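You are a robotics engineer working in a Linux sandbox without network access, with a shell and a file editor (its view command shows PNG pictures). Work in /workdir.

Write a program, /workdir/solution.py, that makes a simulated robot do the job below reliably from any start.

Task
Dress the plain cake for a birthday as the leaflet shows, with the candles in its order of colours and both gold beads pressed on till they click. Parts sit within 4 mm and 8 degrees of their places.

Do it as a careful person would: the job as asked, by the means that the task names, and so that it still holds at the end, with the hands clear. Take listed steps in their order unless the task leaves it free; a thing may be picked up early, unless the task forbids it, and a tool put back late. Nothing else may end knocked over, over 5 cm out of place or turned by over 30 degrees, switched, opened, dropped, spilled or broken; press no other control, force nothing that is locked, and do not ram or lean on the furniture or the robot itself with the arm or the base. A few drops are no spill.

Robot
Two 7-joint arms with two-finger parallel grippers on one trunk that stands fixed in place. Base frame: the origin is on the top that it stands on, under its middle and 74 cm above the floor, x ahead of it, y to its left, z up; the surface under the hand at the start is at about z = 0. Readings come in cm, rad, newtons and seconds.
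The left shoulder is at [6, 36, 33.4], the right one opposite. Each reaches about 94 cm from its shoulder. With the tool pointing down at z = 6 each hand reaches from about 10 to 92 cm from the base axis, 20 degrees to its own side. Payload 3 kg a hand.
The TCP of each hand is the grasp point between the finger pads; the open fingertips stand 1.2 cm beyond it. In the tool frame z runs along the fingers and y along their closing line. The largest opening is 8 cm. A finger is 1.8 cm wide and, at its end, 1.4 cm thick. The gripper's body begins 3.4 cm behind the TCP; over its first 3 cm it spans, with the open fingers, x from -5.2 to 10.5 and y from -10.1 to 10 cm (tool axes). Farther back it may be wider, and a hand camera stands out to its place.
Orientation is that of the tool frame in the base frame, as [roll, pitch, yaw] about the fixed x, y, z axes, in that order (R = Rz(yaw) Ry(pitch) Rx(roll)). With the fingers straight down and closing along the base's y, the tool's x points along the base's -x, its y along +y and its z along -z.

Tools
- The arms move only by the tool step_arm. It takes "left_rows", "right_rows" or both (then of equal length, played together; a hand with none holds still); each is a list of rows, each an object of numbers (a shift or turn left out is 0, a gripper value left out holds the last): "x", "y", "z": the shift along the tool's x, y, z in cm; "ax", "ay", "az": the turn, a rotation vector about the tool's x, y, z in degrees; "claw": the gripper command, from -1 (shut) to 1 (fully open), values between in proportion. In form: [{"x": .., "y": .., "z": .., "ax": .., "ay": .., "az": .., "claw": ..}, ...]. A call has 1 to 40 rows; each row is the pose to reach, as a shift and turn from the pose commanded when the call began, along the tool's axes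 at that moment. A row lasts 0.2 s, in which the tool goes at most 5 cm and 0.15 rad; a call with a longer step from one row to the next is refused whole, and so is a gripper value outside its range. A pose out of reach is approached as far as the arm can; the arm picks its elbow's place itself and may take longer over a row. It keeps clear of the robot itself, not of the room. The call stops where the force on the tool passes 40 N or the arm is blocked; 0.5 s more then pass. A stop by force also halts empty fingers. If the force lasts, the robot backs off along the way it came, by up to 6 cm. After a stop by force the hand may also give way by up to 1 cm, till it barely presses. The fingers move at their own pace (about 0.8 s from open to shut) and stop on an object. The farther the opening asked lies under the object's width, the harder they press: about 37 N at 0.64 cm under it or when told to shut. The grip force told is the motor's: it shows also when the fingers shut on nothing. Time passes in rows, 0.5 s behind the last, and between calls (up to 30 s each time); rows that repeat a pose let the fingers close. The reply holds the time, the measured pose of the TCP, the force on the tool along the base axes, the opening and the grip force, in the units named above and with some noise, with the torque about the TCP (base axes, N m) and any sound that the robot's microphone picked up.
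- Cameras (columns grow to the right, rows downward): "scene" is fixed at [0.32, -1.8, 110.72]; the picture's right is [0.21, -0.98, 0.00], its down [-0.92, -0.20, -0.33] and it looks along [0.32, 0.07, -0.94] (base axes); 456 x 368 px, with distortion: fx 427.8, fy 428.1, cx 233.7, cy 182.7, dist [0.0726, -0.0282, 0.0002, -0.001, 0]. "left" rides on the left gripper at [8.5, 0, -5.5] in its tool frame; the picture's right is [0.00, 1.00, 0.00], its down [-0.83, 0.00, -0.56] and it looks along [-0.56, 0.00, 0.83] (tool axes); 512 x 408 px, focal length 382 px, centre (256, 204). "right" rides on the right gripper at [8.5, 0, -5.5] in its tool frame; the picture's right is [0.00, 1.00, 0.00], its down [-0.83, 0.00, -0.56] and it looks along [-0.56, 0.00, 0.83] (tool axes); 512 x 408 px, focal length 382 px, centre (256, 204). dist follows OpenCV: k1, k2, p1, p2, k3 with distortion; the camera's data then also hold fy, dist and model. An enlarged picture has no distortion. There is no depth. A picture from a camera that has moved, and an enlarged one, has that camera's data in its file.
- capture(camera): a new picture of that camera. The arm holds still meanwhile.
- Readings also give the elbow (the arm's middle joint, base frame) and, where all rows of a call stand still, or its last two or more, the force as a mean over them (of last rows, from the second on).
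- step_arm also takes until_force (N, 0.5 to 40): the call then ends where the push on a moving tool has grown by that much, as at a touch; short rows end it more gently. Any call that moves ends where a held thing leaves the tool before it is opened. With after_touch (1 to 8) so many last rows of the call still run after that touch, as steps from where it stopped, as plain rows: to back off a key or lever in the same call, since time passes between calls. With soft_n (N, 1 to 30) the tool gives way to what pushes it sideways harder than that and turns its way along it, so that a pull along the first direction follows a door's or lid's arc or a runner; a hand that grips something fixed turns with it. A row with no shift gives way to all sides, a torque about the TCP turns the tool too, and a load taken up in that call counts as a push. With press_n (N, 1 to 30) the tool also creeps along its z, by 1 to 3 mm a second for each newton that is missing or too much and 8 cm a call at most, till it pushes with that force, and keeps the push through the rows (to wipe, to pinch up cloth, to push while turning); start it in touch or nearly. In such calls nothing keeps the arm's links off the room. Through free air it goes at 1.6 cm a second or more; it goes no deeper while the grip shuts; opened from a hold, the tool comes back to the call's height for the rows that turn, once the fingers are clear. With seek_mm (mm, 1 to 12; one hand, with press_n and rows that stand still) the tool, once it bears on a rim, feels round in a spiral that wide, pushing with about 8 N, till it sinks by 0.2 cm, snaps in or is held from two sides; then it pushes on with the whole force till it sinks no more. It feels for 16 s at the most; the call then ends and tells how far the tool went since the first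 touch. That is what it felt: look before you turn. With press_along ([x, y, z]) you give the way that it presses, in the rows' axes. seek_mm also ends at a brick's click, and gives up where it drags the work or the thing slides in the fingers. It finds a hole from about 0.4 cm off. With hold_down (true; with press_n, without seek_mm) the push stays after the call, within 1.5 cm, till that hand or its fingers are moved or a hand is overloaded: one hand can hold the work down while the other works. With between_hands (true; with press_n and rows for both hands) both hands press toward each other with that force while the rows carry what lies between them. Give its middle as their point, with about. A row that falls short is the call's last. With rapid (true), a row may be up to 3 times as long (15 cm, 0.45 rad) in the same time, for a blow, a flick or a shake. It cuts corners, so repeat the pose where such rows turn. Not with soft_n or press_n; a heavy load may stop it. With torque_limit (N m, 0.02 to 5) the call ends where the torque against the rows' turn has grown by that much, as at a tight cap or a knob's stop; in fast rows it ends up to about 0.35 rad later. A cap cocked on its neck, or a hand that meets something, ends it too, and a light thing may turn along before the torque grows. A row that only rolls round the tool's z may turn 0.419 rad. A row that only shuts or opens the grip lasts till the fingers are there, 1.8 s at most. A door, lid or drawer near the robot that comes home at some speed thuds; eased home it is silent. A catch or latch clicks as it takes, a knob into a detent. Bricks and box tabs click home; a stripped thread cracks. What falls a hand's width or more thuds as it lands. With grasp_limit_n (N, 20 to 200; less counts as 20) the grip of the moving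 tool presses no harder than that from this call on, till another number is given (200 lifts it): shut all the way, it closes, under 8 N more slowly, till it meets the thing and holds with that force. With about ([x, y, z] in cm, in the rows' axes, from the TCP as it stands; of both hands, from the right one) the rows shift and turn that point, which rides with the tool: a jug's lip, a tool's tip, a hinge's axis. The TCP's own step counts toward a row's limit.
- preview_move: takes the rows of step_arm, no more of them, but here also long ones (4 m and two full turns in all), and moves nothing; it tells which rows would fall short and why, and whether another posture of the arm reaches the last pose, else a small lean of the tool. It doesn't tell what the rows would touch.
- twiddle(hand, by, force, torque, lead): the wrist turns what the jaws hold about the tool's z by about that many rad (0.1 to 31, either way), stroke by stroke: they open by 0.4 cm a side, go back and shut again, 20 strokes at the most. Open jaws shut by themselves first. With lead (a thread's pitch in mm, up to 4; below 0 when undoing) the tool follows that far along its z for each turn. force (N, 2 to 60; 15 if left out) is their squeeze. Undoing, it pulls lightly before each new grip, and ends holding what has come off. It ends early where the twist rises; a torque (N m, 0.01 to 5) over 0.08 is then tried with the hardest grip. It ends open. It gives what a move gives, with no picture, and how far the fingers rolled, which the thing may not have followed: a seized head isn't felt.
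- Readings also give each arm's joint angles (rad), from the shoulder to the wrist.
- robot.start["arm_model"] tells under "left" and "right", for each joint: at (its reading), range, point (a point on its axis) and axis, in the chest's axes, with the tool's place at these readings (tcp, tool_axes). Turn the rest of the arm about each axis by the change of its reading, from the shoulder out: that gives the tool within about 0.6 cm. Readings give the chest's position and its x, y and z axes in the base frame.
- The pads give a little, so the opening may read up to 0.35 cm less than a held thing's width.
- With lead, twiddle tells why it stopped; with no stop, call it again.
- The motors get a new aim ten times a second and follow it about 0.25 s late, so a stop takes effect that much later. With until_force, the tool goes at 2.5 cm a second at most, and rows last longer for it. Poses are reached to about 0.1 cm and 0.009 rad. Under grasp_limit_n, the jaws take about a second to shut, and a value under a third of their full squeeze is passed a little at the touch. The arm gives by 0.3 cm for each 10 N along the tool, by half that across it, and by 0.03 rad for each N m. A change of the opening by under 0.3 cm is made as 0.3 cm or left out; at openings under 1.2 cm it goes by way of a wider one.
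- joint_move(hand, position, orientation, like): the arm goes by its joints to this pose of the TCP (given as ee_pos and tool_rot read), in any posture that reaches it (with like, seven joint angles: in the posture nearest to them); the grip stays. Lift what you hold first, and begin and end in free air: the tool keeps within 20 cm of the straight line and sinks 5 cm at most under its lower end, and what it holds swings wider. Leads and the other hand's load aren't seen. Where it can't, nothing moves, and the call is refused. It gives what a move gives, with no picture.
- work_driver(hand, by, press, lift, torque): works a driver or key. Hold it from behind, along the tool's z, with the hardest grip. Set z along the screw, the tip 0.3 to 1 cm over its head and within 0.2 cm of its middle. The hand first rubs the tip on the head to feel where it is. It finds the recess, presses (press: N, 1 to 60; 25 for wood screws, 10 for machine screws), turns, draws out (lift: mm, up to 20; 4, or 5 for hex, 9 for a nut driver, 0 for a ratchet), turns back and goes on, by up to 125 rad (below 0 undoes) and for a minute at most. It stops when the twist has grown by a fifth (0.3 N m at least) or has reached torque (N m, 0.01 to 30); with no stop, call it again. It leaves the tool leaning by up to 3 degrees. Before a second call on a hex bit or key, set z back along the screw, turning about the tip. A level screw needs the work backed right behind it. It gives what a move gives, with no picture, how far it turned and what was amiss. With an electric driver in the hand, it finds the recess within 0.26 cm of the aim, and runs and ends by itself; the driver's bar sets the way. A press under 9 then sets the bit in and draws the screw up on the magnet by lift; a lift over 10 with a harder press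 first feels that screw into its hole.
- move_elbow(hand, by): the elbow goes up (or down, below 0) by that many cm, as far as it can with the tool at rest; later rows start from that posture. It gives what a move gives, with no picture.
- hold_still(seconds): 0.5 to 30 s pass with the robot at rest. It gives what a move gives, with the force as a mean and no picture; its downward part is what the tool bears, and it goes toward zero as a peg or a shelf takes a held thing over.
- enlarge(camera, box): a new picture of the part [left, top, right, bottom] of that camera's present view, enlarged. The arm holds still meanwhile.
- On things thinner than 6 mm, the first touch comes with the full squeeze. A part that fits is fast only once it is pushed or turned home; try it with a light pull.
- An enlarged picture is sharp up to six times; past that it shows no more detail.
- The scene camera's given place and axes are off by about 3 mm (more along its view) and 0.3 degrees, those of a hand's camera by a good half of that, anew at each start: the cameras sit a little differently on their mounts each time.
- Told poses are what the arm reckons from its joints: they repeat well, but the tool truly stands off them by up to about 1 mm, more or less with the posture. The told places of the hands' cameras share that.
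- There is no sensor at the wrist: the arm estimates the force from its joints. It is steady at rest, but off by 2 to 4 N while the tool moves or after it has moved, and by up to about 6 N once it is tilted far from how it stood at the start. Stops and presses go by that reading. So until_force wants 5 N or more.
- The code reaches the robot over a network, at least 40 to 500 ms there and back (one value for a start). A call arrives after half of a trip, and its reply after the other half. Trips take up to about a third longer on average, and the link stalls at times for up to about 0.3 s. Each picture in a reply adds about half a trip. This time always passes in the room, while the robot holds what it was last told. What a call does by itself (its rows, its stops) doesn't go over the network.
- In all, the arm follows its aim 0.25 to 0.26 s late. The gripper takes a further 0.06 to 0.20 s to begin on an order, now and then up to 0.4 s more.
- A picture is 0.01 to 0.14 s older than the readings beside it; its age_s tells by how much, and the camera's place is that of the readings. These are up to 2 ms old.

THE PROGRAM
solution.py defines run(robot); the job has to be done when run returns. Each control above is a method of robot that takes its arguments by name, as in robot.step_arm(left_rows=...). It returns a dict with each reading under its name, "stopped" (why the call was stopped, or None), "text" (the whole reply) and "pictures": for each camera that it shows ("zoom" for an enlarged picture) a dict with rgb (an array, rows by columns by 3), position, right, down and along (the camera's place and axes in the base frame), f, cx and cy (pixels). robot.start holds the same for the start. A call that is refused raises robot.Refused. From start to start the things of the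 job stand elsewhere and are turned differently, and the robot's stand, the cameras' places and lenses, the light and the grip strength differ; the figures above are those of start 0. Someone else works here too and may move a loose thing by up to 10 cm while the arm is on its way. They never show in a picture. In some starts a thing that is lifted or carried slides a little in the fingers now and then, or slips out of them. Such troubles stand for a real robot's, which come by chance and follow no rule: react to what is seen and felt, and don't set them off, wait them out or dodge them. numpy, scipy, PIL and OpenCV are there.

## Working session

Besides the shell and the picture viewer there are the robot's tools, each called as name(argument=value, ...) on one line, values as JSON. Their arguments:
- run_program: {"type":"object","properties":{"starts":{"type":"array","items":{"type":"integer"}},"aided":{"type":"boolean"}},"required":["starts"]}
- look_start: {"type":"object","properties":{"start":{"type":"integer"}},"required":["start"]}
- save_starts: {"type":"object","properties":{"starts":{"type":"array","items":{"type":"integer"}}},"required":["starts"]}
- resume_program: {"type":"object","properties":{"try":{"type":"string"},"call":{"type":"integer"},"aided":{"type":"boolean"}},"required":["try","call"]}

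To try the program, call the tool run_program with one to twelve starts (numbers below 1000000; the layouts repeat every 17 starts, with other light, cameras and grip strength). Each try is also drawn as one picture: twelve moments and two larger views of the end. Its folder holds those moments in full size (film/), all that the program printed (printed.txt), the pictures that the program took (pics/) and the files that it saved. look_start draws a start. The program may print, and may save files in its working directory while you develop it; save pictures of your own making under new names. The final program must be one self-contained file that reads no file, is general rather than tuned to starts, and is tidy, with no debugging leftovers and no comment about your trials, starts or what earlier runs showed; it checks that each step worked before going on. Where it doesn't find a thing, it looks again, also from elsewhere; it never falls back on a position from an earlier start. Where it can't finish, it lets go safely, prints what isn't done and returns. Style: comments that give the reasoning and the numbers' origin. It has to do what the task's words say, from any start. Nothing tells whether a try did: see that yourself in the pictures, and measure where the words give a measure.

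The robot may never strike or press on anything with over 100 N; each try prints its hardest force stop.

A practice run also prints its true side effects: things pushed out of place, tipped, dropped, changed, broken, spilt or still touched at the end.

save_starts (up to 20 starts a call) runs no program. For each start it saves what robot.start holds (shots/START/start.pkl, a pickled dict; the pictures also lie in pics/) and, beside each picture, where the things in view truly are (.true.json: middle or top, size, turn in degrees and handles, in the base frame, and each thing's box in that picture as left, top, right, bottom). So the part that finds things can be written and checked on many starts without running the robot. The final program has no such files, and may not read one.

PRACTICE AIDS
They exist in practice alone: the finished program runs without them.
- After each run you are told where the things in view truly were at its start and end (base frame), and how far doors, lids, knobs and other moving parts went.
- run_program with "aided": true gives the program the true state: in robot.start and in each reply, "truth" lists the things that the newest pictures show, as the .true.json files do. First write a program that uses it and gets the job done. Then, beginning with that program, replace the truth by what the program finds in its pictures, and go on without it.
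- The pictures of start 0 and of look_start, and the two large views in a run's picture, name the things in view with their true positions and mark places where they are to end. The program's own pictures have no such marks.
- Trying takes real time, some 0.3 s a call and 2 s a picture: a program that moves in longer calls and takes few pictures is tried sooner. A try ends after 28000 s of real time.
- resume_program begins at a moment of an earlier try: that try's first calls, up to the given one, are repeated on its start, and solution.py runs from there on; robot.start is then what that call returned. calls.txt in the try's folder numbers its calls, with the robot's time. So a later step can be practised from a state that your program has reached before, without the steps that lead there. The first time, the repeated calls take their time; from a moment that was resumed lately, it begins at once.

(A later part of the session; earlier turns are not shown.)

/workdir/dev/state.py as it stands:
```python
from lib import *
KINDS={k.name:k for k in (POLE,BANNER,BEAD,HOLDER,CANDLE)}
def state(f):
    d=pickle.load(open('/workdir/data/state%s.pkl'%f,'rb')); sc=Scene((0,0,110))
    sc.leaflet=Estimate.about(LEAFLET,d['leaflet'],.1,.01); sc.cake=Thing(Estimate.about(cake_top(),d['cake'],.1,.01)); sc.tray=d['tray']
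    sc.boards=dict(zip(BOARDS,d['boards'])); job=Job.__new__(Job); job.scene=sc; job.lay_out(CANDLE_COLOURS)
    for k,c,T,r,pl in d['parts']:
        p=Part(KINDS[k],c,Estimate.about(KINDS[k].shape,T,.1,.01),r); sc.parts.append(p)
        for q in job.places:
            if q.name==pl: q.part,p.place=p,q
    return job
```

```bash
cd /workdir; cat src/p7_plan.py
```

```text
# ---------------------------------------------------------------- planning

# Where an idle hand waits: high on its own side, clear of the boards and of the other arm.
PARKED = {side: pose((30, 1.45 * at[1], 40), tool_rotation(0.3 * np.sign(at[1]), -20 * DEG))
          for side, at in SHOULDER.items()}
AIR = 2.5       # the room that a hand needs where a move by the joints begins or ends


def cheapest(costs, count=None):
    """The indices of the finite costs, the lowest first."""
    return zip(*np.unravel_index(np.argsort(costs, None)[:np.isfinite(costs).sum()][:count], costs.shape))


def best_posture(side, tool, world, room):
    """The cheapest posture for a tool pose in which the arm keeps that much room, or None."""
    q, cost = postures(side, tool, 150)
    q = q[np.argsort(cost)[:np.isfinite(cost).sum()]][::2]
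    q = q[world.allows(side, q)]
    if len(q):
        rooms = world.ball_room(forward(side, q)[1], room + 2)
        for wanted in (room + 2, room):
            if rooms.max() >= wanted - 0.01:
                return q[np.argmax(rooms >= wanted - 0.01)]
    return None


def followed(side, tools, joints):
    """The posture in which an arm ends that goes through these nearby tool poses, or None if it has to jump."""
    for tool in tools[np.linspace(0, len(tools) - 1, 4).astype(int)[1:]]:
        before, joints = joints, posture_near(side, tool, joints)
        if joints is None or np.abs(joints - before).max() > 0.3:
            return None
    return joints


def body_at(side, joints, opening):
    tool, balls = forward(side, joints)
    return hand_world(tool, opening) + World(balls=balls)


@functools.cache
def parked_joints(side):
    return best_posture(side, PARKED[side], FIXTURES, 1)


@functools.cache
def parked_body(side):
    return body_at(side, parked_joints(side), 8)


class Router:
    """Finds joint angles to pass through on the way to a goal, by growing a tree of free moves from each end."""
    chance = np.random.default_rng(0)

    def __init__(self, arm, goal, world):
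        self.arm, self.world, self.ends = arm, world, np.array([arm.joints, goal])
        self.bar_radii = np.minimum(0.7 * world.off_barred(arm.side, self.ends).min(0), 0.6)
        self.end_places, self.end_rooms = self.rooms(self.ends)

    def rooms(self, joints):
        tools, balls = forward(self.arm.side, joints)
        balls = np.concatenate([balls, moved_balls(tools, self.arm.load_balls())], 1)
        room = np.minimum(self.world.hand_room(tools, self.arm.opening, 4).min(0), self.world.ball_room(balls, 4))
        barred = (self.world.off_barred(self.arm.side, joints) < self.bar_radii).any(1)
        return tools[:, :3, 3], np.where(barred, -1, room)

    def reached(self, a, b, wanted):
        """The posture farthest along from a to b that one joint move gets to with the wanted room, or None."""
        steps = along_line(a, b, 0.05)
        places, room = self.rooms(steps)
        # Near both ends of the whole way it is enough to keep most of the room that is there.
        least = (np.minimum(0.6 * self.end_rooms, self.end_rooms - 0.1)
                 + 0.15 * norm(places[:, None] - self.end_places, axis=2)).min(1)
        count = np.argmin(np.append(room >= np.minimum(least, wanted), False))
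        while count > 5 or count == len(steps):
            # joint_move takes no way that strays 20 cm from the straight line or sinks 5 cm under its lower end.
            way = places[:count]
            if (norm(way - np.linspace(way[0], way[-1], count), axis=1).max() < 17
                    and way[:, 2].min() > way[[0, -1], 2].min() - 4):
                return steps[count - 1]
            count = count * 2 // 3
        return None

    def aims(self, count):
        """Postures to grow toward: the other end, both ends raised, the parked one, then any near the straight way."""
        side = self.arm.side
        yield self.ends[1]
        for height in (12, 24):
            for end in self.ends[::-1]:
                raised = posture_near(side, shifted(forward(side, end)[0], EZ * height), end)
                yield parked_joints(side) if raised is None or np.abs(raised - end).max() > 1 else raised
        yield from [parked_joints(side)] * 2
        share = np.clip(self.chance.uniform(-0.3, 1.3, (4 * count, 1)), 0, 1)
        q = self.ends[0] + share * np.diff(self.ends, axis=0) + self.chance.normal(0, 0.5, (4 * count, 7))
        q = np.clip(q, LOWEST + 0.15, HIGHEST - 0.15)
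        yield from q[self.rooms(q)[1] > 3.9][:count]

    def stops(self):
        for wanted, count in ((3.5, 40), (2, 150)):
            trees = [[[end]] for end in self.ends]      # each entry is a way from that end

            def grown(tree, toward):
                way = min(tree, key=lambda way: norm(way[-1] - toward))
                joints = self.reached(way[-1], toward, wanted)
                if joints is not None:
                    tree.append(way + [joints])
                return joints

            for i, toward in enumerate(self.aims(count)):
                new = grown(trees[i % 2], toward)
                if new is not None and np.array_equal(grown(trees[1 - i % 2], new), new):
                    return self.shortened(trees[0][-1] + trees[1][-1][-2::-1], wanted)
        raise Trouble(f'the {self.arm.side} arm has no free way')

    def shortened(self, way, wanted):
        if len(way) == 1:
            return []
        i = next((i for i in range(len(way) - 1, 1, -1)
                  if np.array_equal(self.reached(way[0], way[i], wanted), way[i])), 1)
        return [way[i]] + self.shortened(way[i:], wanted)


def viewpoint(arms, world, target, distance, slants, facing=None):
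    """The arm and its joint angles for a clear look at a target from about that far and slant (degrees off upright).

    facing is the azimuth, seen from the target, that the camera should best be at.
    """
    yaw, slant, far = (a.ravel() for a in np.meshgrid(np.arange(0, 360, 15) * DEG, np.array(slants) * DEG,
                                                      distance + np.array([0, 6, 14])))
    tools = pose(rotation=tool_rotation(yaw, slant - CAMERA_LEAN))
    tools = shifted(tools, target - apply(tools @ MOUNT, EZ * far[:, None, None])[:, 0])
    common = 0.1 * (far - distance) + 2 * np.abs(slant - slants[0] * DEG)
    common += np.where(world.hand_room(tools, 8, 4).min(0) > 3, 0, np.inf)
    if facing is not None:
        common += 1 + np.cos(yaw - facing)
    costs = np.array([common + posture_costs(arm.side, tools) + 0.2 * angle_between(tools[:, :3, 1], arm.tool[:3, 1])
                      + 0.02 * norm(target - SHOULDER[arm.side]) for arm in arms])
    for a, i in cheapest(costs):
        both = world + parked_body(OTHER[arms[a].side])
        # An overview is worth having even if something stands in its middle.
        clear = distance > 40 or both.in_sight(apply(tools[i], MOUNT[:3, 3]), target, 4)
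        if clear and both.hand_room(tools[i][None], 8, 4).min() > 3:
            joints = best_posture(arms[a].side, tools[i], both, 2)
            if joints is not None:
                return arms[a], joints
    raise Trouble('no place to look from')


def aim(tool, kind, T, held):
    """The tool pose nearest to this one in which a part, held so, is at pose T but for its spin."""
    M = T[:3, :3].T @ tool[:3, :3] @ held[:3, :3]
    spin = np.arctan2(M[1, 0] - M[0, 1], M[0, 0] + M[1, 1])
    return T @ pose(rotation=turn_z(spin if kind.round else np.pi * round(spin / np.pi))) @ inverse(held)


class Stance(NamedTuple):
    """Where a hand takes or leaves a part. It comes from a posture in free air, and straight down the last bit."""
    tool: np.ndarray
    rise: float             # the height of that last bit
    away: np.ndarray        # the shift from its top to free air
    joints: np.ndarray


class Stances:
    """The tool poses for a part: a row for each grip (or each pose of the part) and a column for each spin.

    Costs are worked out for all at once from the hand's room and the arm's posture. The whole arm and the way up
    are checked only for a pose that is about to be chosen.
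    """

    def __init__(self, world, kind, T, grips, rise, shunned=(), rows=True):
        self.world, self.kind, self.rise = world, kind, rise
        spins = kind.spins[:1] if np.all(grips.rough) else kind.spins
        self.tools = (T[..., None, :, :] @ spins @ inverse(grips.held)[..., None, :, :]).reshape(-1, len(spins), 4, 4)
        self.held = np.broadcast_to(grips.held, (len(self.tools), 4, 4))
        self.openings, self.widths = (np.broadcast_to(a, len(self.tools)) for a in (grips.opening, grips.width))
        room = np.zeros((2, *self.tools.shape[:2]))
        free = np.broadcast_to(np.reshape(rows, (-1, 1)), room.shape[1:])
        room[:, free] = world.hand_room(self.tools[free], self.openings[np.nonzero(free)[0]], 2)
        free = room.min(0) > 0.12
        self.costs = {side: np.full(free.shape, np.inf) for side in SHOULDER}
        for side, costs in self.costs.items() if free.any() else ():
            costs[free] = (0.12 / room[0, free] + 0.4 / room[1, free] + posture_costs(side, self.tools[free])
                           + 0.02 * norm(self.tools[free][:, :3, 3] - SHOULDER[side], axis=1))
        # What has gone wrong before is tried again only for want of anything else.
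        for side, tool in shunned:
            self.costs[side] += 2 * (norm(self.tools[..., :3, :] - tool[:3], axis=-2) < (0.4, 0.4, 0.4, 2)).all(-1)

    def best(self, side, row=None):
        """The cheapest stance that stands the full check, in one row or in all; or None."""
        costs = self.costs[side] if row is None else self.costs[side][row:row + 1]
        for _ in range(40):
            i, spin = np.unravel_index(np.argmin(costs), costs.shape)
            if np.isinf(costs[i, spin]):
                break
            stance = self.checked(side, i + (row or 0), spin)
            if stance:
                return stance
            # Poses turned much the same way are likely to fail as well, so others are tried before them.
            tools = self.tools if row is None else self.tools[row:row + 1]
            costs += 0.3 * (norm(tools[..., :3, :3] - tools[i, spin, :3, :3], axis=(-2, -1)) < 0.3)
            costs[i, spin] = np.inf
        costs[:] = np.inf
        return None

    def checked(self, side, row, spin):
        tool, opening = self.tools[row, spin], self.openings[row]
        world = self.world + parked_body(OTHER[side])
        shutting = np.linspace(opening, self.widths[row], 5)
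        if self.world.hand_room(np.array([tool] * len(shutting)), shutting, 1).min() < 0.03:
            return None
        low = best_posture(side, tool, world, 0.5)
        if low is None:
            return None
        skin = apply(tool @ self.held[row], self.kind.skin)
        heights = np.concatenate([np.arange(0, 5, 0.5), np.arange(5, 20)])
        outward = unit((tool[:3, 3] - min(SHOULDER.values(), key=lambda at: norm(at - tool[:3, 3]))) * (1, 1, 0))
        # Close to a shoulder there is no room overhead and the arm cannot fold any further, so it rises outward.
        for rise, slope in ((self.rise, 0), (self.rise, 1), (self.rise + 1, 1), (self.rise + 1, 2.5)):
            beyond = np.maximum(heights - rise, 0)
            away = np.outer(beyond, EZ + slope * outward)
            tools = pose(away + np.outer(heights - beyond, EZ)) @ tool
            balls = moved_balls(tools @ self.held[row], self.kind.balls)
            room, load_room = world.hand_room(tools, opening, 3).min(0), world.ball_room(balls, 3)
            own_room = room_to_hand(apply(inverse(tools), skin), opening).min(1)
            top = np.argmax((np.min([room, load_room, own_room], 0) > AIR) & (heights >= max(5, rise)))
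            if not top or min(room[:top].min(), own_room[:top].min()) < 0.1:
                continue
            if slope and load_room[:top][beyond[:top] > 0].min(initial=1) < 0.3:
                continue
            joints = followed(side, tools[:top + 1], low)
            if joints is not None and world.allows(side, joints) and world.ball_room(forward(side, joints)[1], 3) > 1.5:
                return Stance(tool, rise, away[top], joints)
        return None


def sight_costs(kind, held, spare=1):
    """How ill the hand's camera would see a part, held so, meet its place; inf if that is out of the picture.

    A grip is chosen with something to spare, since the part will not sit in it quite as planned.
    """
    costs = np.zeros(len(held))
    feet = np.array([(0, 0, 0)] if kind.round else [(-6, 0, 0), (6, 0, 0)])
    for below in (0.3, 4):
        seen = apply(inverse(MOUNT) @ held, feet - EZ * below)
        costs[(np.abs(seen[..., :2]) > (1.02 - 0.05 * spare) * HALF_VIEW * seen[..., 2:]).any((1, 2))] = np.inf
    # Holes are best seen from some 40 degrees off upright; a pole's top shows from any side.
    slant = angle_between(apply(inverse(held), MOUNT[:3, 3]) - feet.mean(0), EZ)
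    if kind is not BEAD:
        costs[np.abs(slant - 45 * DEG) > (36 - 8 * spare) * DEG] = np.inf
    return costs + 0.8 * np.abs(slant - 38 * DEG) + 0.5 * angle_between(held[:, :3, 2], -EZ)


def elbow_room(world, places):
    """How far places are from all that stands higher than a board, up to the 12 cm that a hand can use."""
    points = places * (1, 1, 0) + EZ * 2
    rooms = [prism.distance(points) for prism in world.prisms if prism.high[2] > 1]
    rooms += [norm(points - ball[:3], axis=1) - ball[3] for ball in world.balls]
    return np.min(rooms, 0, initial=12)


def for_leaving(grips):
    """To let go, the fingers need to open only a little."""
    return grips._replace(opening=np.where(grips.rough, grips.opening, grips.width + 0.7))


class Meeting(NamedTuple):
    """A hand-over: both arms' postures, with the taker BACK cm short of the part, and its grip."""
    giver: np.ndarray
    taker: np.ndarray
    grip: Grip


BACK = 7


class Planner:
    """Finds how a part gets to its goal: straight from hand to place, by way of the other hand, or laid down anew."""
    # What the last two ways cost on top of a grip; a plain placing costs about 3.
    DETOURS = (7, 12)

    def __init__(self, scene, part, goal, shunned):
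        self.scene, self.part, self.kind, self.goal, self.shunned = scene, part, part.kind, goal, shunned
        self.world = scene.world(without=part)

    def at_goal(self, grips, rows=True):
        return Stances(self.world, self.kind, self.goal, for_leaving(grips), self.kind.entry + 2, self.shunned, rows)

    def picking(self):
        """The arm, grip and stance to pick the part up with, such that it can go on from there."""
        grips, T = self.kind.grips, self.scene.grounded(self.part)
        picks = Stances(self.world, self.kind, self.kind.squared(T), grips, 3.5 if self.part.racked else 1.5,
                        self.shunned)
        sight = sight_costs(self.kind, grips.held)
        usable = np.isfinite(sight + np.minimum(*picks.costs.values()).min(1))
        places = self.at_goal(grips, usable)
        sides, ways = list(SHOULDER), (self.placing, self.handing_over, self.laying_down)
        onward = np.array([[places.costs[side].min(1) + sight, *np.outer(self.DETOURS, np.ones(len(sight)))]
                           for side in sides])
        while True:
            picking = np.array([picks.costs[side].min(1) + grips.cost for side in sides])
            totals = picking[:, None] + onward
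            s, way, g = np.unravel_index(np.argmin(totals), totals.shape)
            if np.isinf(totals[s, way, g]):
                return None
            stance = picks.best(sides[s], g)
            if stance and picks.costs[sides[s]][g].min() + grips.cost[g] <= picking[s, g]:
                if ways[way](sides[s], grips.at(g)):
                    return sides[s], grips.at(g), stance
                onward[s, way, g] = np.inf

    def rough_picking(self):
        """The same for a part that no proper grip can take where it is. It is only carried into the open."""
        T = self.scene.grounded(self.part)
        for count in () if self.part.racked else (6000, 40000):
            grips = self.kind.rough_grips(T, count)
            picks = Stances(self.world, self.kind, T, grips, 1.5, self.shunned)
            costs = np.array([picks.costs[side][:, 0] + grips.cost for side in SHOULDER])
            for s, g in cheapest(costs, 150):
                side, grip = list(SHOULDER)[s], grips.at(g)
                shut = grip._replace(held=self.kind.centred(grip.held))
                # Off the middle, the part is pushed there by one finger, so its way must be level and free.
                pushed = apply(picks.tools[g, 0] @ np.linspace(grip.held, shut.held, 4), self.kind.skin)
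                if self.world.room(pushed + EZ * 0.15, 1).min() > 0 and (stance := picks.best(side, g)):
                    if self.laying_down(side, shut):
                        return side, grip, stance
        return None

    def placing(self, side, grip):
        if grip.rough or np.isinf(sight_costs(self.kind, grip.held[None], spare=0)[0]):
            return None
        return self.at_goal(grip).best(side)

    def takes(self):
        """The grips from above that a taker may use, and their stances at the goal."""
        grips = self.kind.grips
        grips = grips._replace(cost=grips.cost + sight_costs(self.kind, grips.held))
        grips = grips.at(np.isfinite(grips.cost) & (grips.held[:, 2, 2] < -0.85))
        return grips, self.at_goal(grips)

    def handing_over(self, side, grip):
        if len(self.kind.stretches) < 2 or grip.rough:
            return None
        (takes, places), taker = self.takes, OTHER[side]
        costs = takes.cost + places.costs[taker].min(1)
        rows = np.argsort(costs)[:min(40, np.isfinite(costs).sum())]
        # The giver's hand is thought of as high above the table, so that only the hands are in each other's way.
        giver = pose(EZ * 100)
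        tools = giver @ grip.held @ self.kind.spins[::3 if self.kind.round else 1] @ inverse(takes.held[rows])[:, None]
        hand = hand_world(giver, grip.width) + hand_world(giver, grip.opening)
        room = hand.hand_room(tools.reshape(-1, 4, 4), takes.opening[rows].repeat(tools.shape[1]), 2)
        room = room.reshape(2, *tools.shape[:2])
        totals = np.where(room.min(0) > 0.2, costs[rows, None] + 0.2 / (room[0] + 0.01) + 1 / (room[1] + 0.01), np.inf)
        for i, spin in cheapest(totals, 30):
            tool, take = tools[i, spin], takes.at(rows[i])
            # The taker comes along its own z and the giver leaves along its own.
            steps = pose(np.outer((0.7, 1.5, 3, 5, BACK), EZ))
            passing = np.concatenate([tool @ inverse(steps), steps @ tool])
            if (hand.hand_room(passing, take.opening, 1).min() > 0.2 and places.best(taker, rows[i])
                    and hand.in_sight(apply(tool, MOUNT[:3, 3]), tool[:3, 3], 2)):
                joints = self.meeting(side, inverse(giver) @ tool)
                if joints:
                    return Meeting(*joints, take)
        return None

    def meeting(self, side, between):
        """Postures, in the free space over the table's middle, in which the two hands stand so to each other."""
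        turns = Rotation.random(150, random_state=0).as_matrix()
        gives = np.concatenate([pose(place, turns) for place in ((36, 0, 42), (44, 0, 50))])
        takes, back = gives @ between, pose(np.linspace(0 * EZ, -EZ * BACK, 4))
        # Each hand should come from its own side, so that the arms don't cross.
        crossing = np.sign(SHOULDER[side][1]) * (gives[:, 1, 2] - takes[:, 1, 2])
        costs = posture_costs(side, gives) + posture_costs(OTHER[side], takes) + 2 * crossing
        for i, in cheapest(costs, 15):
            giver = best_posture(side, gives[i], self.world, 4)
            if giver is None or self.world.hand_room(np.array([gives[i], takes[i]]), 8, 5).min() < 4:
                continue
            taker = best_posture(OTHER[side], takes[i], self.world + body_at(side, giver, 4), 2.5)
            if taker is None or World(balls=forward(side, giver)[1]).hand_room(takes[i][None], 4, 2).min() < 1:
                continue
            backed = {s: followed(s, tool @ back, q)
                      for s, tool, q in ((side, gives[i], giver), (OTHER[side], takes[i], taker))}
            if all(q is not None and self.world.allows(s, q) and self.world.ball_room(forward(s, q)[1], 4) > 3
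                   for s, q in backed.items()):
                return giver, backed[OTHER[side]]
        return None

    def open_places(self):
        """Level places on the table or a board with the most room round them, well apart."""
        # They keep off the table's ends, and off the shoulders, where the arms are cramped.
        grid = np.array([(x, y, 0) for x in range(19, 52, 3) for y in range(-45, 46, 3)], float)
        grid = grid[np.hypot(grid[:, 0] - 6, np.abs(grid[:, 1]) - 36) > 21]
        grid[:, 2] = np.where(self.world.room_to_prisms(grid + EZ * 0.4, 1) > 0, 0, 0.8)
        round_it = np.array([direction(a, np.pi / 2) for a in np.arange(12) * np.pi / 6]) * (self.kind.shape.reach + 1)
        level = np.abs(self.world.room_to_prisms(grid[:, None] + round_it + EZ * 0.3, 1) - 0.3).max(1) < 0.1
        room = level * elbow_room(self.world, grid)
        places = []
        while len(places) < 5 and room.max() > self.kind.shape.reach + 2:
            places.append(grid[np.argmax(room)])
            room[norm(grid - places[-1], axis=1) < 12] = 0
        return places

    def laying_down(self, side, grip, anyhow=False):
        """A stance to lay the part down at an open place, in a handier rest than it had or out of a tight spot."""
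        tilt = angle_between(self.part.origin[:3, 2], EZ) / DEG
        rank = np.argmin(np.abs(np.array(self.kind.rests) - tilt))
        # If it has to go down anyhow, it is let go as near to lying as the grip allows, so that it tips only a little.
        tilts = self.kind.rests + [65, 45, 25, 0] if anyhow else self.kind.rests[:rank + self.part.crowded]
        rests = [self.kind.resting(np.zeros(3), 0, tilt * DEG) for tilt in tilts]
        # Out of a rough grip it is put down just as it lay.
        as_it_lay = self.kind.standing_on(np.zeros(3), self.part.origin[:3, :3])
        for rest in [as_it_lay] if grip.rough else rests + [as_it_lay] * anyhow:
            turned = pose(EZ * 0.1, turn_z(np.arange(12) * np.pi / 6)) @ rest
            alone = Stances(World(), self.kind, shifted(turned[::4], EX * 40), grip, 1.5)
            for place in self.open_places if np.isfinite(np.minimum(*alone.costs.values())).any() else ():
                poses = shifted(turned, place)
                stance = Stances(self.world, self.kind, poses, for_leaving(grip), 1.5, self.shunned).best(side)
                if stance:
                    return stance
        return None
```

```bash
cd /workdir; head -300 src/p8_job.py
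```

```text
# ---------------------------------------------------------------- the job

class Place:
    """Where one part belongs: in a hole of the cake, or on the parts that fill other places."""

    def __init__(self, name, kind, colour=None, hole=None, on=(), after=()):
        self.name, self.kind, self.colour, self.hole, self.on = name, kind, colour or kind.colours[0], hole, on
        self.needs, self.part = [*on, *after], None

    def marks(self, scene):
        """The things whose poses fix this place."""
        return [place.part for place in self.on] or [scene.cake]

    def mouths(self, scene):
        """The points at which the part first meets what takes it."""
        if self.on:
            return np.array([apply(part.estimate.T, EZ * part.kind.shape.solids[0].high[2])
                             for part in self.marks(scene)])
        return apply(scene.cake.estimate.T, [(*self.hole, CAKE_TOP)])

    def goal(self, scene):
        mouths = self.mouths(scene)
        along = mouths[-1] - mouths[0] if len(mouths) > 1 else scene.cake.estimate.T[:3, 0]
        return pose(mouths.mean(0) - EZ * self.kind.entry, turn_z(np.arctan2(along[1], along[0])))

    def holds(self, scene, part):
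        """Whether a part sits here. In its hole it slides home by itself; out of it, it leans or is over 1 cm high."""
        near = norm(part.estimate.centre - apply(self.goal(scene), self.kind.shape.centre)) < 0.6
        return near and (part.clicked if self.kind is BEAD else angle_between(part.estimate.T[:3, 2], EZ) < 8 * DEG)

    def expected(self, scene, depth_doubt):
        """Where a part that sits here must be, give or take the fit's play and the arm's error."""
        goal = self.goal(scene)
        return Estimate.about(self.kind.shape, goal, (0.08, 0.08, depth_doubt), np.array([0.5, 0.5, 0.3]) * DEG,
                              pivot=goal[:3, 3] + EZ * self.kind.entry)


class Job:
    # Places on the table to look down on. The first three show its middle and both sides; the rest, its fringes.
    OUTLOOKS = [np.array((x, y, 0.0)) for x, y in ((36, 0), (36, -30), (36, 30), (22, -12), (22, 12), (48, -42),
                                                   (48, 42), (24, -54), (24, 54), (44, 0))]
    ROUNDS = 14     # steps (picks, hand-overs, tries to place) that one part may take

    def __init__(self, robot):
        self.arms = {side: Arm(robot, side) for side in SHOULDER}
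        self.scene, self.places = Scene(robot.start['pictures']['scene']['position']), []
        self.shunned = []       # the (side, tool pose) pairs that have been tried for the present place
        self.refuted = []       # the (kind, centre) pairs of finds that a closer look has not borne out
        self.last_seen, self.cake_in_doubt = None, False

    # ------------------------------------------------------------ getting about

    def travel(self, arm, joints, make_room=True):
        """Takes an arm through free air; the other one first gets out of its way."""
        other = self.arms[OTHER[arm.side]]
        if make_room:
            self.travel(other, parked_joints(other.side), make_room=False)
        if apart(arm.side, arm.joints, joints) < 1:
            return
        for tries_left in range(5, -1, -1):
            try:
                for stop in Router(arm, joints, self.scene.world() + other.body()).stops():
                    arm.swing(stop)
                    self.check_load(arm)
                break
            except Blocked as blocked:
                if arm.is_at(forward(arm.side, joints)[0]):
                    break
                self.scene.barred.append((arm.side, blocked.joints))
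                if not tries_left or not self.scene.world().allows(arm.side, joints):
                    raise
        arm.rest()
        self.check_load(arm)

    def check_load(self, arm):
        """If the part has slipped out, it is noted as lying somewhere below the hand."""
        if arm.has_lost():
            part = arm.let_go(arm.grip.opening)
            self.lose(part, part.estimate.centre)
            raise Trouble(f'the {part.kind.name} slipped out of the hand')

    def lose(self, part, near):
        self.scene.parts = [other for other in self.scene.parts if other is not part]
        self.last_seen = self.scene.surface(near)

    def refute(self, part):
        """A part has been moved, or it never was one. Others are looked for before the same find counts again."""
        self.refuted.append((part.kind, part.estimate.centre))
        self.lose(part, part.estimate.centre)

    def go_look(self, target, distance, slants, facing=None, without=None):
        """Brings a free hand's camera to look at a target, and returns that arm."""
        free = [arm for arm in self.arms.values() if not arm.part]
        arm, joints = viewpoint(free, self.scene.world(without), target, distance, slants, facing)
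        self.travel(arm, joints)
        return arm

    # ------------------------------------------------------------ finding things

    def find_leaflet(self):
        """Finds the leaflet, which stands at the back of the table, and returns the candles' colours in its order."""
        for y in (0, 20, -20, 40, -40):
            arm = self.go_look(np.array([42, y, 27.0]), 30, (42, 35), facing=np.pi)
            view = arm.picture()
            arm.calibrate(view)
            guesses = [Estimate.about(LEAFLET, pose((x, y + dy, 0.8), turn_z((yaw - 90) * DEG) @ turn(EX * LEAFLET_LEAN)),
                                      (1, 2.5, 0.1), (0.005, 0.005, 2 * DEG))
                       for x in range(40, 59, 3) for dy in (-16, -8, 0, 8, 16) for yaw in (-8, -4, 0, 4, 8)]
            self.scene.leaflet = fit = best_fits(guesses, view, 6)[0]
            drawn = apply(fit.T, DRAWN_CANDLES)
            if fit.support > 0.35 and view.shows(view.project(drawn), 20).all():
                view = arm.picture(drawn, 8)
                fit = fit.loosened(0.1).fitted([view])
                stroke = np.outer(np.linspace(-0.5, 0.5, 11), EY)
                readings = []
                # The strokes are 4 mm wide, so a few sideways shifts are tried and the clearest reading is kept.
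                for shift in np.linspace(-0.2, 0.2, 9):
                    seen = np.array([tint_at(view, apply(fit.T, at + stroke + EX * shift)) for at in DRAWN_CANDLES])
                    match = (seen - seen.mean(0)) @ unit([TINTS[colour] for colour in CANDLE_COLOURS]).T
                    order = linear_sum_assignment(-match)[1]
                    readings.append((match[range(5), order].min(), [CANDLE_COLOURS[i] for i in order]))
                clarity, order = max(readings)
                if clarity > 0.1:
                    return order
            self.scene.leaflet = None
        raise Trouble('the leaflet could not be read')

    def look_for_cake(self, arm, view):
        middle = rosette_ring(view)
        return self.scene.fit_cake(arm.picture([middle + EZ * CAKE_TOP], 9), middle)

    def find_cake_again(self):
        for place in [self.scene.cake.estimate.centre] + self.OUTLOOKS[:3]:
            arm = self.go_look(place, 50, (0, 15, 30))
            if self.look_for_cake(arm, arm.picture()):
                return
        raise Trouble('the cake cannot be found')

    def find_board(self, near):
        arm = self.go_look(near, 50, (0, 10, 20))
        for T, half in patches(arm.picture(), 'teal', 0.8, 1):
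            if half.min() > 11 and norm(T[:2, 3] - near[:2]) < 20:
                if board := self.scene.fit_board(arm.picture([T[:3, 3]], 16), T):
                    # What stands in a rack shows best from the side.
                    slots, T = apply(self.scene.boards[board], board.slots) + EZ * 5, self.scene.boards[board]
                    arm = self.go_look(slots.mean(0), 38, (30, 20, 40, 10), np.arctan2(-T[1, 1], -T[0, 1]))
                    return self.scene.take_stock(arm.picture(slots, 7), board)

    def find_tray(self, near):
        arm = self.go_look(near, 45, (0, 10, 20))
        for T, half in patches(arm.picture(), 'blue', TRAY_TOP, 3)[:1]:
            self.scene.fit_tray(arm.picture([T[:3, 3] + EZ * TRAY_TOP], 11), T)

    def survey(self):
        """Finds the cake, the tray and the boards with what stands in their racks."""
        for count, place in enumerate(self.OUTLOOKS):
            if count >= 3 and self.scene.cake and len(self.scene.boards) == len(BOARDS):
                return
            arm = self.go_look(place, 55, (0, 10, 20))
            view = arm.picture()
            arm.calibrate(view)
            if not self.scene.cake:
                self.look_for_cake(arm, view)
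            for T, half in patches(view, 'teal', 0.8, 1):
                if half.min() > 5 and all(norm(T[:3, 3] - known[:3, 3]) > 16 for known in self.scene.boards.values()):
                    self.find_board(T[:3, 3])
            for T, half in patches(view, 'blue', TRAY_TOP, 3)[:1] if self.scene.tray is None else ():
                self.find_tray(T[:3, 3])
        if not self.scene.cake:
            raise Trouble('the cake cannot be found')

    def missing(self):
        """The kind and colour of each part that the job needs and whose whereabouts are not known."""
        wanted = [(place.kind, place.colour) for place in self.places]
        for part in self.scene.parts + [arm.part for arm in self.arms.values() if arm.part]:
            if (part.kind, part.colour) in wanted:
                wanted.remove((part.kind, part.colour))
        return wanted

    def search(self, outlooks, cake_weight):
        """Looks down from one place after another till no loose part is missing."""
        for place, height, slants in outlooks:
            if not self.missing():
                return
            try:
                arm = self.go_look(place, height, slants)
            except Trouble:
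                continue
            view = arm.picture()
            for colour in dict.fromkeys(colour for _, colour in self.missing()):
                for spot in itertools.islice(self.scene.spots(view, colour, cake_weight), 8):
                    kinds = dict.fromkeys(kind for kind, wanted in self.missing() if wanted == colour)
                    if not kinds:
                        break
                    self.examine(arm, spot, kinds, colour)

    def examine(self, arm, spot, kinds, colour):
        view = arm.picture([spot + EZ], 2.5 * max(kind.shape.reach for kind in kinds))
        fit, kind = max(((self.scene.identify(view, kind, spot)[0], kind) for kind in kinds),
                        key=lambda entry: entry[0].evidence)
        # From above, a holder has much the outline of a bead. A banner is too thin to show its colour, but unique.
        inside = apply(fit.T, 0.7 * kind.skin + 0.3 * kind.shape.centre)
        coloured = nearest_colour(tint_at(view, inside), (*kind.colours, 'white', 'wood', 'teal')) == colour
        known = self.scene.is_taken(fit.centre) or any(k is kind and norm(at - fit.centre) < 2 for k, at in self.refuted)
        if fit.support > 0.5 and fit.evidence > 1.5 and (coloured or kind is BANNER) and not known:
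            self.scene.parts.append(Part(kind, colour, fit))

    def search_everywhere(self, near=None):
        """The cake is full of gleams and pink, so it is searched only near where a part was lost, or late."""
        if near is not None:
            self.search([(near, 42, (0, 10, 20)), (near, 36, (35, 25))], 0.3)
        self.search([(place, 55, (0, 10, 20)) for place in self.OUTLOOKS[2::-1] + self.OUTLOOKS[3:5]], 0)
        self.search([(place, 50, (10, 0, 20)) for place in self.OUTLOOKS], 0.3)

    def study(self, part):
        """Makes sure how a loose part lies: from above, then aslant till one reading stands out."""
        kind, centre = part.kind, part.estimate.centre
        distance = 20 + 1.5 * kind.shape.reach
        try:
            arm = self.go_look(centre, distance, (0, 10, 20, 30, 45), without=part)
        except Trouble:
            self.refute(part)
            raise
        view = arm.picture([centre], kind.shape.reach + 2.5)
        rivals, reading = self.scene.identify(view, kind, self.scene.surface(centre), part), 1
        for turned in (0, 2, -2) if rivals[0].support > 0.45 else ():
            T = rivals[0].T
            # A banner is looked at from its flat side, anything else from its foot's.
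            side = -T[:3, 2] if kind.round else T[:3, 1] * np.sign(T[:3, 1] @ (view.eye - rivals[0].centre + EX))
            facing = np.arctan2(side[1], side[0]) + turned if turned or np.hypot(*side[:2]) > 0.4 else None
            try:
                arm = self.go_look(rivals[0].centre, distance, (40, 30, 50, 20), facing, part)
            except Trouble:
                continue
            view = arm.picture([rivals[0].centre], kind.shape.reach + 1.5)
            rivals = best_fits([rival.loosened(0.12, 2 * DEG) for rival in rivals], view, 5, self.scene.screens(part))
            unlike = [rival for rival in rivals if angle_between(rival.T[:3, 2], rivals[0].T[:3, 2]) > 15 * DEG
                      and (kind.round or abs(rival.T[:3, 2] @ rivals[0].T[:3, 2]) < 0.9)]
            # Glare may wash out the banner's words, which alone tell its top from its foot.
            reading = uprightness(view, rivals[0]) if kind is BANNER else 1
            if (rivals[0].support > 0.5 and abs(reading) > 0.28
                    and all(rivals[0].evidence > rival.evidence + 1 for rival in unlike)):
                break
        if rivals[0].support < 0.45 or self.scene.is_taken(rivals[0].centre, part):
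            self.refute(part)
            raise Trouble(f'the {kind.name} is no longer where it was')
        part.estimate, part.eye = self.scene.settled(rivals[0], kind), view.eye
        # One that stands is seldom upside down, so that takes a clear reading.
        if reading < -0.25 * abs(part.estimate.T[2, 2]):
            part.estimate.T = part.estimate.T @ pose(2 * kind.shape.centre, turn_y(np.pi))

    # ------------------------------------------------------------ handling a part

    def pick(self, part, place):
        if not part.racked:
            self.study(part)
        if place.holds(self.scene, part):
            place.part, part.place = part, place
            return
        if part.clicked:
            raise Trouble('it is fast on a pole that is out of place')
        kind = part.kind
        part.origin = part.estimate.T
        part.crowded = elbow_room(self.scene.world(part), part.estimate.centre[None])[0] < 7
        planner = Planner(self.scene, part, place.goal(self.scene), self.shunned)
        # A part that is hemmed in gets a rough grip only at the second time of asking; its neighbours may go first.
        plan = planner.picking() or (part.failures > 1 and planner.rough_picking())
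        if not plan:
            raise Trouble(f'there is no way to take the {kind.name}')
        side, grip, stance = plan
        arm = self.arms[side]
        self.shunned.append((side, stance.tool))
        self.travel(arm, stance.joints)
        arm.open_to(grip.opening)
        try:
            for above, stray in ((stance.rise, NUDGED), (0, None)):
                view = arm.picture(apply(part.estimate.T, kind.shape.box), 1)
                if not part.follow(view, self.scene.screens(part), stray):
                    if part.racked:
                        self.lose(part, part.estimate.centre)
                    raise Trouble(f'the {kind.name} has moved')
                target = aim(stance.tool, kind, part.estimate.T, grip.held)
                self.keep_to_plan(arm, target, stance, grip.opening, part)
                arm.reach(shifted(target, EZ * above))
            arm.shut_on(part, grip)
            part.racked = False
            self.scene.parts.remove(part)
        except Trouble:
            arm.open_to(grip.opening)
            raise
        finally:
            arm.withdraw(stance)
        self.check_load(arm)

    def keep_to_plan(self, arm, target, stance, opening, part=None):
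        """A corrected pose may differ a little from the planned one, as long as the hand still has room."""
        shift = norm(target[:3, 3] - stance.tool[:3, 3])
        twist = Rotation.from_matrix(target[:3, :3].T @ stance.tool[:3, :3]).magnitude()
        tips, rest = self.scene.world(part).hand_room(shifted(target, EZ * 0.15)[None], opening, 1)[:, 0]
        if shift > 1 or twist > 12 * DEG or tips <= 0 or rest < -0.05:
```

```bash
cd /workdir; tail -n +301 src/p8_job.py
```

```text
            raise Trouble(f'the {arm.side} hand needs a new plan')

    def see_load(self, arm, view, screens):
        """Measures how the part sits in the fingers now; it may have slid or turned between the pads."""
        self.check_load(arm)
        held, swivel = arm.held, arm.part.kind.swivel * DEG
        guesses = [held.loosened(0.01, 0.1 * DEG).favoured(0.5)]
        # It slides out of the fingers or along its own axis, at most by the pads' length. The less, the likelier.
        slides = [0 * EZ] + [way * far for way in (EZ, held.T[:3, 2], -held.T[:3, 2]) for far in (0.8, 1.6)]
        for slide, step in itertools.product(slides, range(-4, 5)):
            T = pose(PADS + slide, turn_y(3.3 * step * swivel)) @ shifted(held.T, -PADS)
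            guess = Estimate.about(held.shape, T, (0.3, 0.02, 0.3), (0.5 * DEG, 1.7 * swivel, 0.5 * DEG), PADS)
            guesses.append(guess.favoured(-0.2 * norm(slide) - 0.05 * abs(step)))
        fit = best_fits([guess.moved(arm.tool) for guess in guesses], view, 8, screens)[0]
        if fit.support > 0.35:
            arm.held = fit.moved(inverse(arm.tool))
        return fit.support > 0.35

    def hand_over(self, giver, meeting):
        taker, part, grip = self.arms[OTHER[giver.side]], giver.part, meeting.grip
        self.travel(giver, meeting.giver)
        taker.open_to(grip.opening)
        self.travel(taker, meeting.taker, make_room=False)
        giver.rest()
        self.see_load(giver, giver.picture(), [taker.screen()])
        part.estimate, start = giver.held.moved(giver.tool).loosened(0.1), taker.tool
        try:
            for short, stray in ((2, (0.4, 8 * DEG)), (0, None)):
                view = taker.picture(apply(part.estimate.T, part.kind.shape.box), 1)
                if not part.follow(view, [giver.screen()], stray):
                    raise Trouble(f'the {part.kind.name} is not to be seen in the other hand')
                giver.held = part.estimate.moved(inverse(giver.tool))
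                target = aim(start, part.kind, part.estimate.T, grip.held)
                if hand_world(giver.tool, giver.opening).hand_room(target[None], grip.opening, 1).min() <= 0:
                    raise Trouble('the hands need a new plan')
                taker.reach(target @ pose(-EZ * short), guard=12)
            taker.shut_on(part, grip)
        except Trouble:
            taker.open_to(grip.opening)
            taker.glide(start)
            giver.rest()
            raise
        giver.let_go(giver.grip.opening)
        giver.glide(giver.tool @ pose(-EZ * BACK), 1.0)
        self.travel(giver, parked_joints(giver.side), make_room=False)

    def lay_down(self, arm, stance):
        self.travel(arm, stance.joints)
        # The guard ends the way down if the part meets the table early.
        arm.reach(shifted(stance.tool, EZ * stance.rise))
        arm.glide(stance.tool, 0.2, guard=6)
        self.check_load(arm)
        self.scene.parts.append(arm.let_go(for_leaving(arm.grip).opening))
        arm.withdraw(stance)

    def look_ahead(self, arm, place, marks, stray=None):
        """Measures the held part, and the things that fix its place, in one picture. Tells whether they are there."""
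        shape = place.kind.shape
        points = np.vstack([place.mouths(self.scene), apply(arm.tool @ arm.held.T, shape.box)])
        view = arm.picture(points, 1.5) if place.on else arm.picture()
        if not self.see_load(arm, view, self.scene.screens()):
            raise Trouble(f'the {place.kind.name} is not to be seen in the hand')
        return all([mark.follow(view, self.scene.screens(mark) + [(shape, arm.tool @ arm.held.T)], stray)
                    for mark in marks])

    def sight_place(self, arm, place, stance):
        """Finds a place exactly, from high enough for the held part not to hide it."""
        for under in place.on:
            under.part.estimate = under.expected(self.scene, 0.03)
        # A slanting camera may have to come lower to show the place at all.
        if not arm.outlook().shows(arm.outlook().project(place.mouths(self.scene)), 40).all():
            arm.reach(shifted(stance.tool, EZ * stance.rise))
        start, asides = arm.tool, [0]
        if place.kind is BANNER:
            # The camera looks along the banner, which hides the poles unless the hand steps aside.
            world = self.scene.world()
            asides = [y for y in (3.5, -3.5) if world.hand_room((start @ pose(EY * y))[None], 1, 2).min() > 1] or [0]
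        for y, stray in zip(asides, (NUDGED, None)):
            if y:
                arm.reach(start @ pose(EY * y))
            if not self.look_ahead(arm, place, place.marks(self.scene), stray) and stray:
                self.cake_in_doubt = True
                raise Trouble('its place is not where it was')

    def line_up(self, arm, place, stance):
        """Brings the part to 4 mm over its place. Returns the tool's pose at home."""
        kind = place.kind
        self.sight_place(arm, place, stance)
        # One camera tells least well how far off the part is, so a second and third try allow for that either way.
        ahead = unit((arm.tool @ MOUNT)[:3, 2] * (1, 1, 0)) * (0, 0.15, -0.15)[arm.setbacks - 1]
        for count, gap in enumerate((2.0, 0.4, 0.4, 0.4)):
            if count > 1:
                self.look_ahead(arm, place, [] if place.on else place.marks(self.scene))
            home = shifted(aim(stance.tool, kind, place.goal(self.scene), arm.held.T), ahead)
            self.keep_to_plan(arm, home, stance, for_leaving(arm.grip).opening)
            over = shifted(home, EZ * (kind.entry + gap))
            miss = (over - arm.tool) @ arm.held.T[:, 3]
            if count > 1 and norm(miss[:2]) < 0.05 and abs(miss[2]) < 0.2:
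                break
            arm.reach(over, 1.0)
        return home

    def press_bead(self, arm, home):
        """Pushes the bead down its pole a millimetre at a time till it clicks, which takes 25 N at the most."""
        idle, start, clicks, pushed = arm.force[2], arm.tool, arm.clicks, 0
        while arm.clicks == clicks and arm.force[2] - idle < 32 and pushed < 3.6:
            step = 0.12 if arm.force[2] - idle > 4 or arm.tool[2, 3] < home[2, 3] + 0.6 else 0.25
            arm.glide(shifted(arm.tool, -EZ * step))
            pushed += step
            # A push that builds up while the bead is still high means that it sits on the pole's end.
            if arm.force[2] - idle > 8 and arm.tool[2, 3] > home[2, 3] + BEAD.entry - 0.3:
                break
        # Pressed all the way down, it is home even if the click was not heard.
        bottomed = arm.force[2] - idle >= 32 and abs(arm.tool[2, 3] - home[2, 3]) < 0.25
        # The arm is a spring: it is eased back before the fingers open.
        arm.rise(max(pushed - (start[2, 3] - arm.tool[2, 3]), 0))
        return bottomed or arm.clicks > clicks

    def push_home(self, arm, kind, home):
        """Lowers a loosely fitting part, the first bit slowly. Once it is well in, it may slide the rest by itself."""
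        for left, step, guard in ((kind.entry - 0.5, 0.08, 6), (0.3 if kind is BANNER else 0.08, 0.25, 8)):
            if arm.glide(shifted(home, EZ * left), step, guard)['stopped']:
                break
        return arm.tool[2, 3] - home[2, 3] < 0.5 * kind.entry

    def insert(self, arm, place, stance):
        self.travel(arm, stance.joints)
        kind, part = place.kind, arm.part
        try:
            home = self.line_up(arm, place, stance)
            went_in = self.press_bead(arm, home) if kind is BEAD else self.push_home(arm, kind, home)
            # A part that has slipped out this close to its place may well have slid into it.
            if not went_in and not arm.has_lost():
                raise Trouble('it did not go in')
            part.clicked = went_in and kind is BEAD
            self.scene.parts.append(arm.let_go(for_leaving(arm.grip).opening))
        finally:
            arm.withdraw(stance)
        view = arm.picture(apply(place.goal(self.scene), kind.shape.box), 1.5)
        if not self.sits(view, part, place) and not part.clicked:
            raise Trouble('it is not seen to sit right')
        place.part, part.place = part, place

    def sits(self, view, part, place):
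        part.estimate = place.expected(self.scene, 0.2)
        return part.follow(view, self.scene.screens(part), (0.4, 3 * DEG)) and place.holds(self.scene, part)

    def fill(self, place):
        """Gets one place filled, deciding anew after each step from what is known then."""
        self.shunned, troubles = [], []
        for _ in range(self.ROUNDS):
            try:
                self.advance(place)
                troubles.clear()
            except Trouble as trouble:
                print(f'{place.name}: {trouble}')
                troubles.append(str(trouble))
            # The same trouble five times running will not go away; it may once other parts are out of the way.
            if place.part or troubles[-5:].count(troubles and troubles[-1]) == 5:
                break
        self.empty_hands()

    def advance(self, place):
        for arm in self.arms.values():
            if arm.part:
                arm.rest()
                self.check_load(arm)
        if self.cake_in_doubt:
            self.cake_in_doubt = False
            self.find_cake_again()
        arm = next((arm for arm in self.arms.values() if arm.part), None)
        if arm is None:
            for board, T in list(self.scene.boards.items()):
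                if board.kind is place.kind and (place.kind, place.colour) in self.missing():
                    self.find_board(T[:3, 3])
            if (place.kind, place.colour) in self.missing():
                self.search_everywhere(self.last_seen)
            parts = [part for part in self.scene.parts
                     if not part.place and (part.kind, part.colour) == (place.kind, place.colour)]
            if not parts:
                self.refuted.clear()
                raise Trouble('it cannot be found')
            goal = place.goal(self.scene)[:3, 3]
            part = min(parts, key=lambda part: norm(part.estimate.centre - goal) + 8 * part.failures)
            part.failures += 1
            return self.pick(part, place)
        planner = Planner(self.scene, arm.part, place.goal(self.scene), self.shunned)
        grip = arm.grip._replace(held=arm.held.T)
        arm.setbacks += 1
        if arm.setbacks <= 3 and (stance := planner.placing(arm.side, grip)):
            self.shunned.append((arm.side, stance.tool))
            self.insert(arm, place, stance)
        elif arm.setbacks <= 3 and (meeting := planner.handing_over(arm.side, grip)):
            self.hand_over(arm, meeting)
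        elif stance := planner.laying_down(arm.side, grip) or planner.laying_down(arm.side, grip, anyhow=True):
            self.lay_down(arm, stance)
        else:
            raise Trouble('there is no way on with this grip')

    def empty_hands(self):
        """Puts down what is still held: at an open place if there is a way, or else gently straight below."""
        for arm in self.arms.values():
            if arm.part:
                planner = Planner(self.scene, arm.part, None, [])
                with contextlib.suppress(Trouble):
                    if stance := planner.laying_down(arm.side, arm.grip._replace(held=arm.held.T), anyhow=True):
                        self.lay_down(arm, stance)
            if arm.part:
                drop = arm.tool[2, 3] - self.scene.surface(arm.tool[:3, 3])[2]
                arm.glide(shifted(arm.tool, -EZ * drop), 1.0, guard=6)
                self.scene.parts.append(arm.let_go(arm.grip.opening))
                arm.rise(10)

    # ------------------------------------------------------------ the whole

    def lay_out(self, colours):
        """The places in the leaflet's order. The arc is filled from its middle, where fingers have the least room."""
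        poles = [Place(f'{side} pole', POLE, hole=hole) for side, hole in zip(('left', 'right'), POLE_HOLES)]
        banner = Place('banner', BANNER, on=poles)
        beads = [Place(f'bead on the {pole.name}', BEAD, on=[pole], after=[banner]) for pole in poles]
        holders = [Place(f'holder {i + 1}', HOLDER, hole=hole) for i, hole in enumerate(HOLDER_HOLES)]
        candles = [Place(f'{colour} candle', CANDLE, colour, on=[holder]) for colour, holder in zip(colours, holders)]
        self.places = [*poles, banner, *beads] + [row[i] for row in (holders, candles) for i in (2, 1, 3, 0, 4)]

    def inspect(self):
        """Looks at the work from up to four sides. A part that none of them shows in its place is to be done again."""
        doubtful = [place for place in self.places if place.part]
        for facing in (np.pi, 2, -2, None):
            if not doubtful:
                return
            middle = self.scene.cake.estimate.centre + EZ * 5
            arm = self.go_look(middle, 34, (45, 35, 55), facing)
            view = arm.picture([middle], 12)
            doubtful = [place for place in doubtful if not self.sits(view, place.part, place)]
            if len(doubtful) > len(self.places) / 2:
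                self.find_cake_again()
        # What carries a part that is seen to sit right must sit right itself.
        for place in doubtful[::-1]:
            if not any(place in other.needs and other.part for other in self.places):
                place.part.place = None
                place.part = None

    def dress_cake(self):
        for arm in self.arms.values():
            arm.rise(14)
        self.lay_out(self.find_leaflet())
        self.survey()
        self.search_everywhere()
        for _ in range(3):
            for place in self.places:
                if not place.part and all(other.part for other in place.needs):
                    self.fill(place)
            self.inspect()
            if all(place.part for place in self.places):
                return

    def finish(self):
        """Lets go of everything, clears the hands and tells what is not done."""
        with contextlib.suppress(Trouble):
            self.empty_hands()
        for arm in self.arms.values():
            with contextlib.suppress(Trouble):
                self.travel(arm, parked_joints(arm.side), make_room=False)
        undone = [place.name for place in self.places if not place.part] if self.places else ['everything']
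        print('Not done: ' + ', '.join(undone) if undone else 'The cake is dressed.')


def run(robot):
    job = Job(robot)
    try:
        job.dress_cake()
    except Trouble as trouble:
        print('Stopped:', trouble)
    finally:
        job.finish()
```

```bash
cd /workdir; cat v/t7.py; timeout 500 python3 v/t7.py 2>&1 | tail -20
```

```text
import sys; sys.path.insert(0,'/workdir/dev')
from state import *
import lib, collections
job=state('4'); sc=job.scene
bead=[p for p in sc.parts if p.kind is BEAD and not p.place][0]
bead.estimate=Estimate.about(BEAD.shape,pose((10.2,-25.3,0)),.1,.01); bead.origin=bead.estimate.T
place=job.places[4]
pl=Planner(sc,bead,place.goal(sc),[])
grips=BEAD.grips; print(len(grips.cost))
picks=Stances(pl.world,BEAD,bead.estimate.T,grips,1.5)
def why(s,side,row,spin):
    tool, opening = s.tools[row, spin], s.openings[row]
    world = s.world + parked_body(OTHER[side])
    low = best_posture(side, tool, world, 0.5)
    if low is None: return 'posture'
    return 'ok' if s.checked(side,row,spin) else 'path'
for side in SHOULDER:
    c=collections.Counter()
    for r,sp in zip(*np.nonzero(np.isfinite(picks.costs[side]))):
        T=picks.tools[r,sp]; pitch=np.arcsin(-T[2,0])/DEG
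        c[(round(pitch),round(np.arctan2(-T[1,0],-T[0,0])/DEG),why(picks,side,r,sp))]+=1
    print(side,sorted(c.items()))
t=time.time(); print(pl.picking(),time.time()-t)
348
left [((-50, 60, 'posture'), 2), ((-40, 20, 'posture'), 2), ((-40, 30, 'path'), 2), ((10, -110, 'ok'), 1), ((20, -150, 'ok'), 2), ((20, -140, 'ok'), 1), ((20, -130, 'path'), 1), ((20, -120, 'path'), 2), ((20, -110, 'path'), 3), ((20, -100, 'path'), 2), ((20, -90, 'path'), 1), ((30, -150, 'ok'), 1), ((30, -140, 'path'), 1), ((30, -130, 'path'), 1), ((30, -120, 'path'), 1), ((30, -110, 'path'), 1), ((30, -100, 'path'), 1)]
right [((-50, 60, 'posture'), 2), ((-50, 70, 'path'), 2), ((20, -150, 'path'), 2), ((20, -140, 'path'), 1), ((20, -130, 'path'), 1), ((20, -120, 'path'), 2), ((20, -110, 'path'), 3), ((20, -100, 'path'), 2), ((20, -90, 'path'), 1), ((30, -150, 'path'), 1)]
('left', Grip(held=array([[-0.94 ,  0.   , -0.342,  0.257],
       [ 0.   ,  1.   ,  0.   ,  0.   ],
       [ 0.342,  0.   , -0.94 ,  1.705],
       [ 0.   ,  0.   ,  0.   ,  1.   ]]), width=np.float64(1.706923076775148), opening=np.float64(2.8069230767751483), cost=np.float64(1.4025172192279638), rough=np.False_), Stance(tool=array([[  0.72 ,   0.643,  -0.262,  10.462],
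       [  0.604,  -0.766,  -0.22 , -25.08 ],
       [ -0.342,  -0.   ,  -0.94 ,   1.69 ],
       [  0.   ,   0.   ,   0.   ,   1.   ]]), rise=2.5, away=array([0.946, 2.314, 2.5  ]), joints=array([ 1.141,  0.549,  0.323,  2.16 ,  0.456,  0.305, -1.465]))) 0.6586897373199463
```

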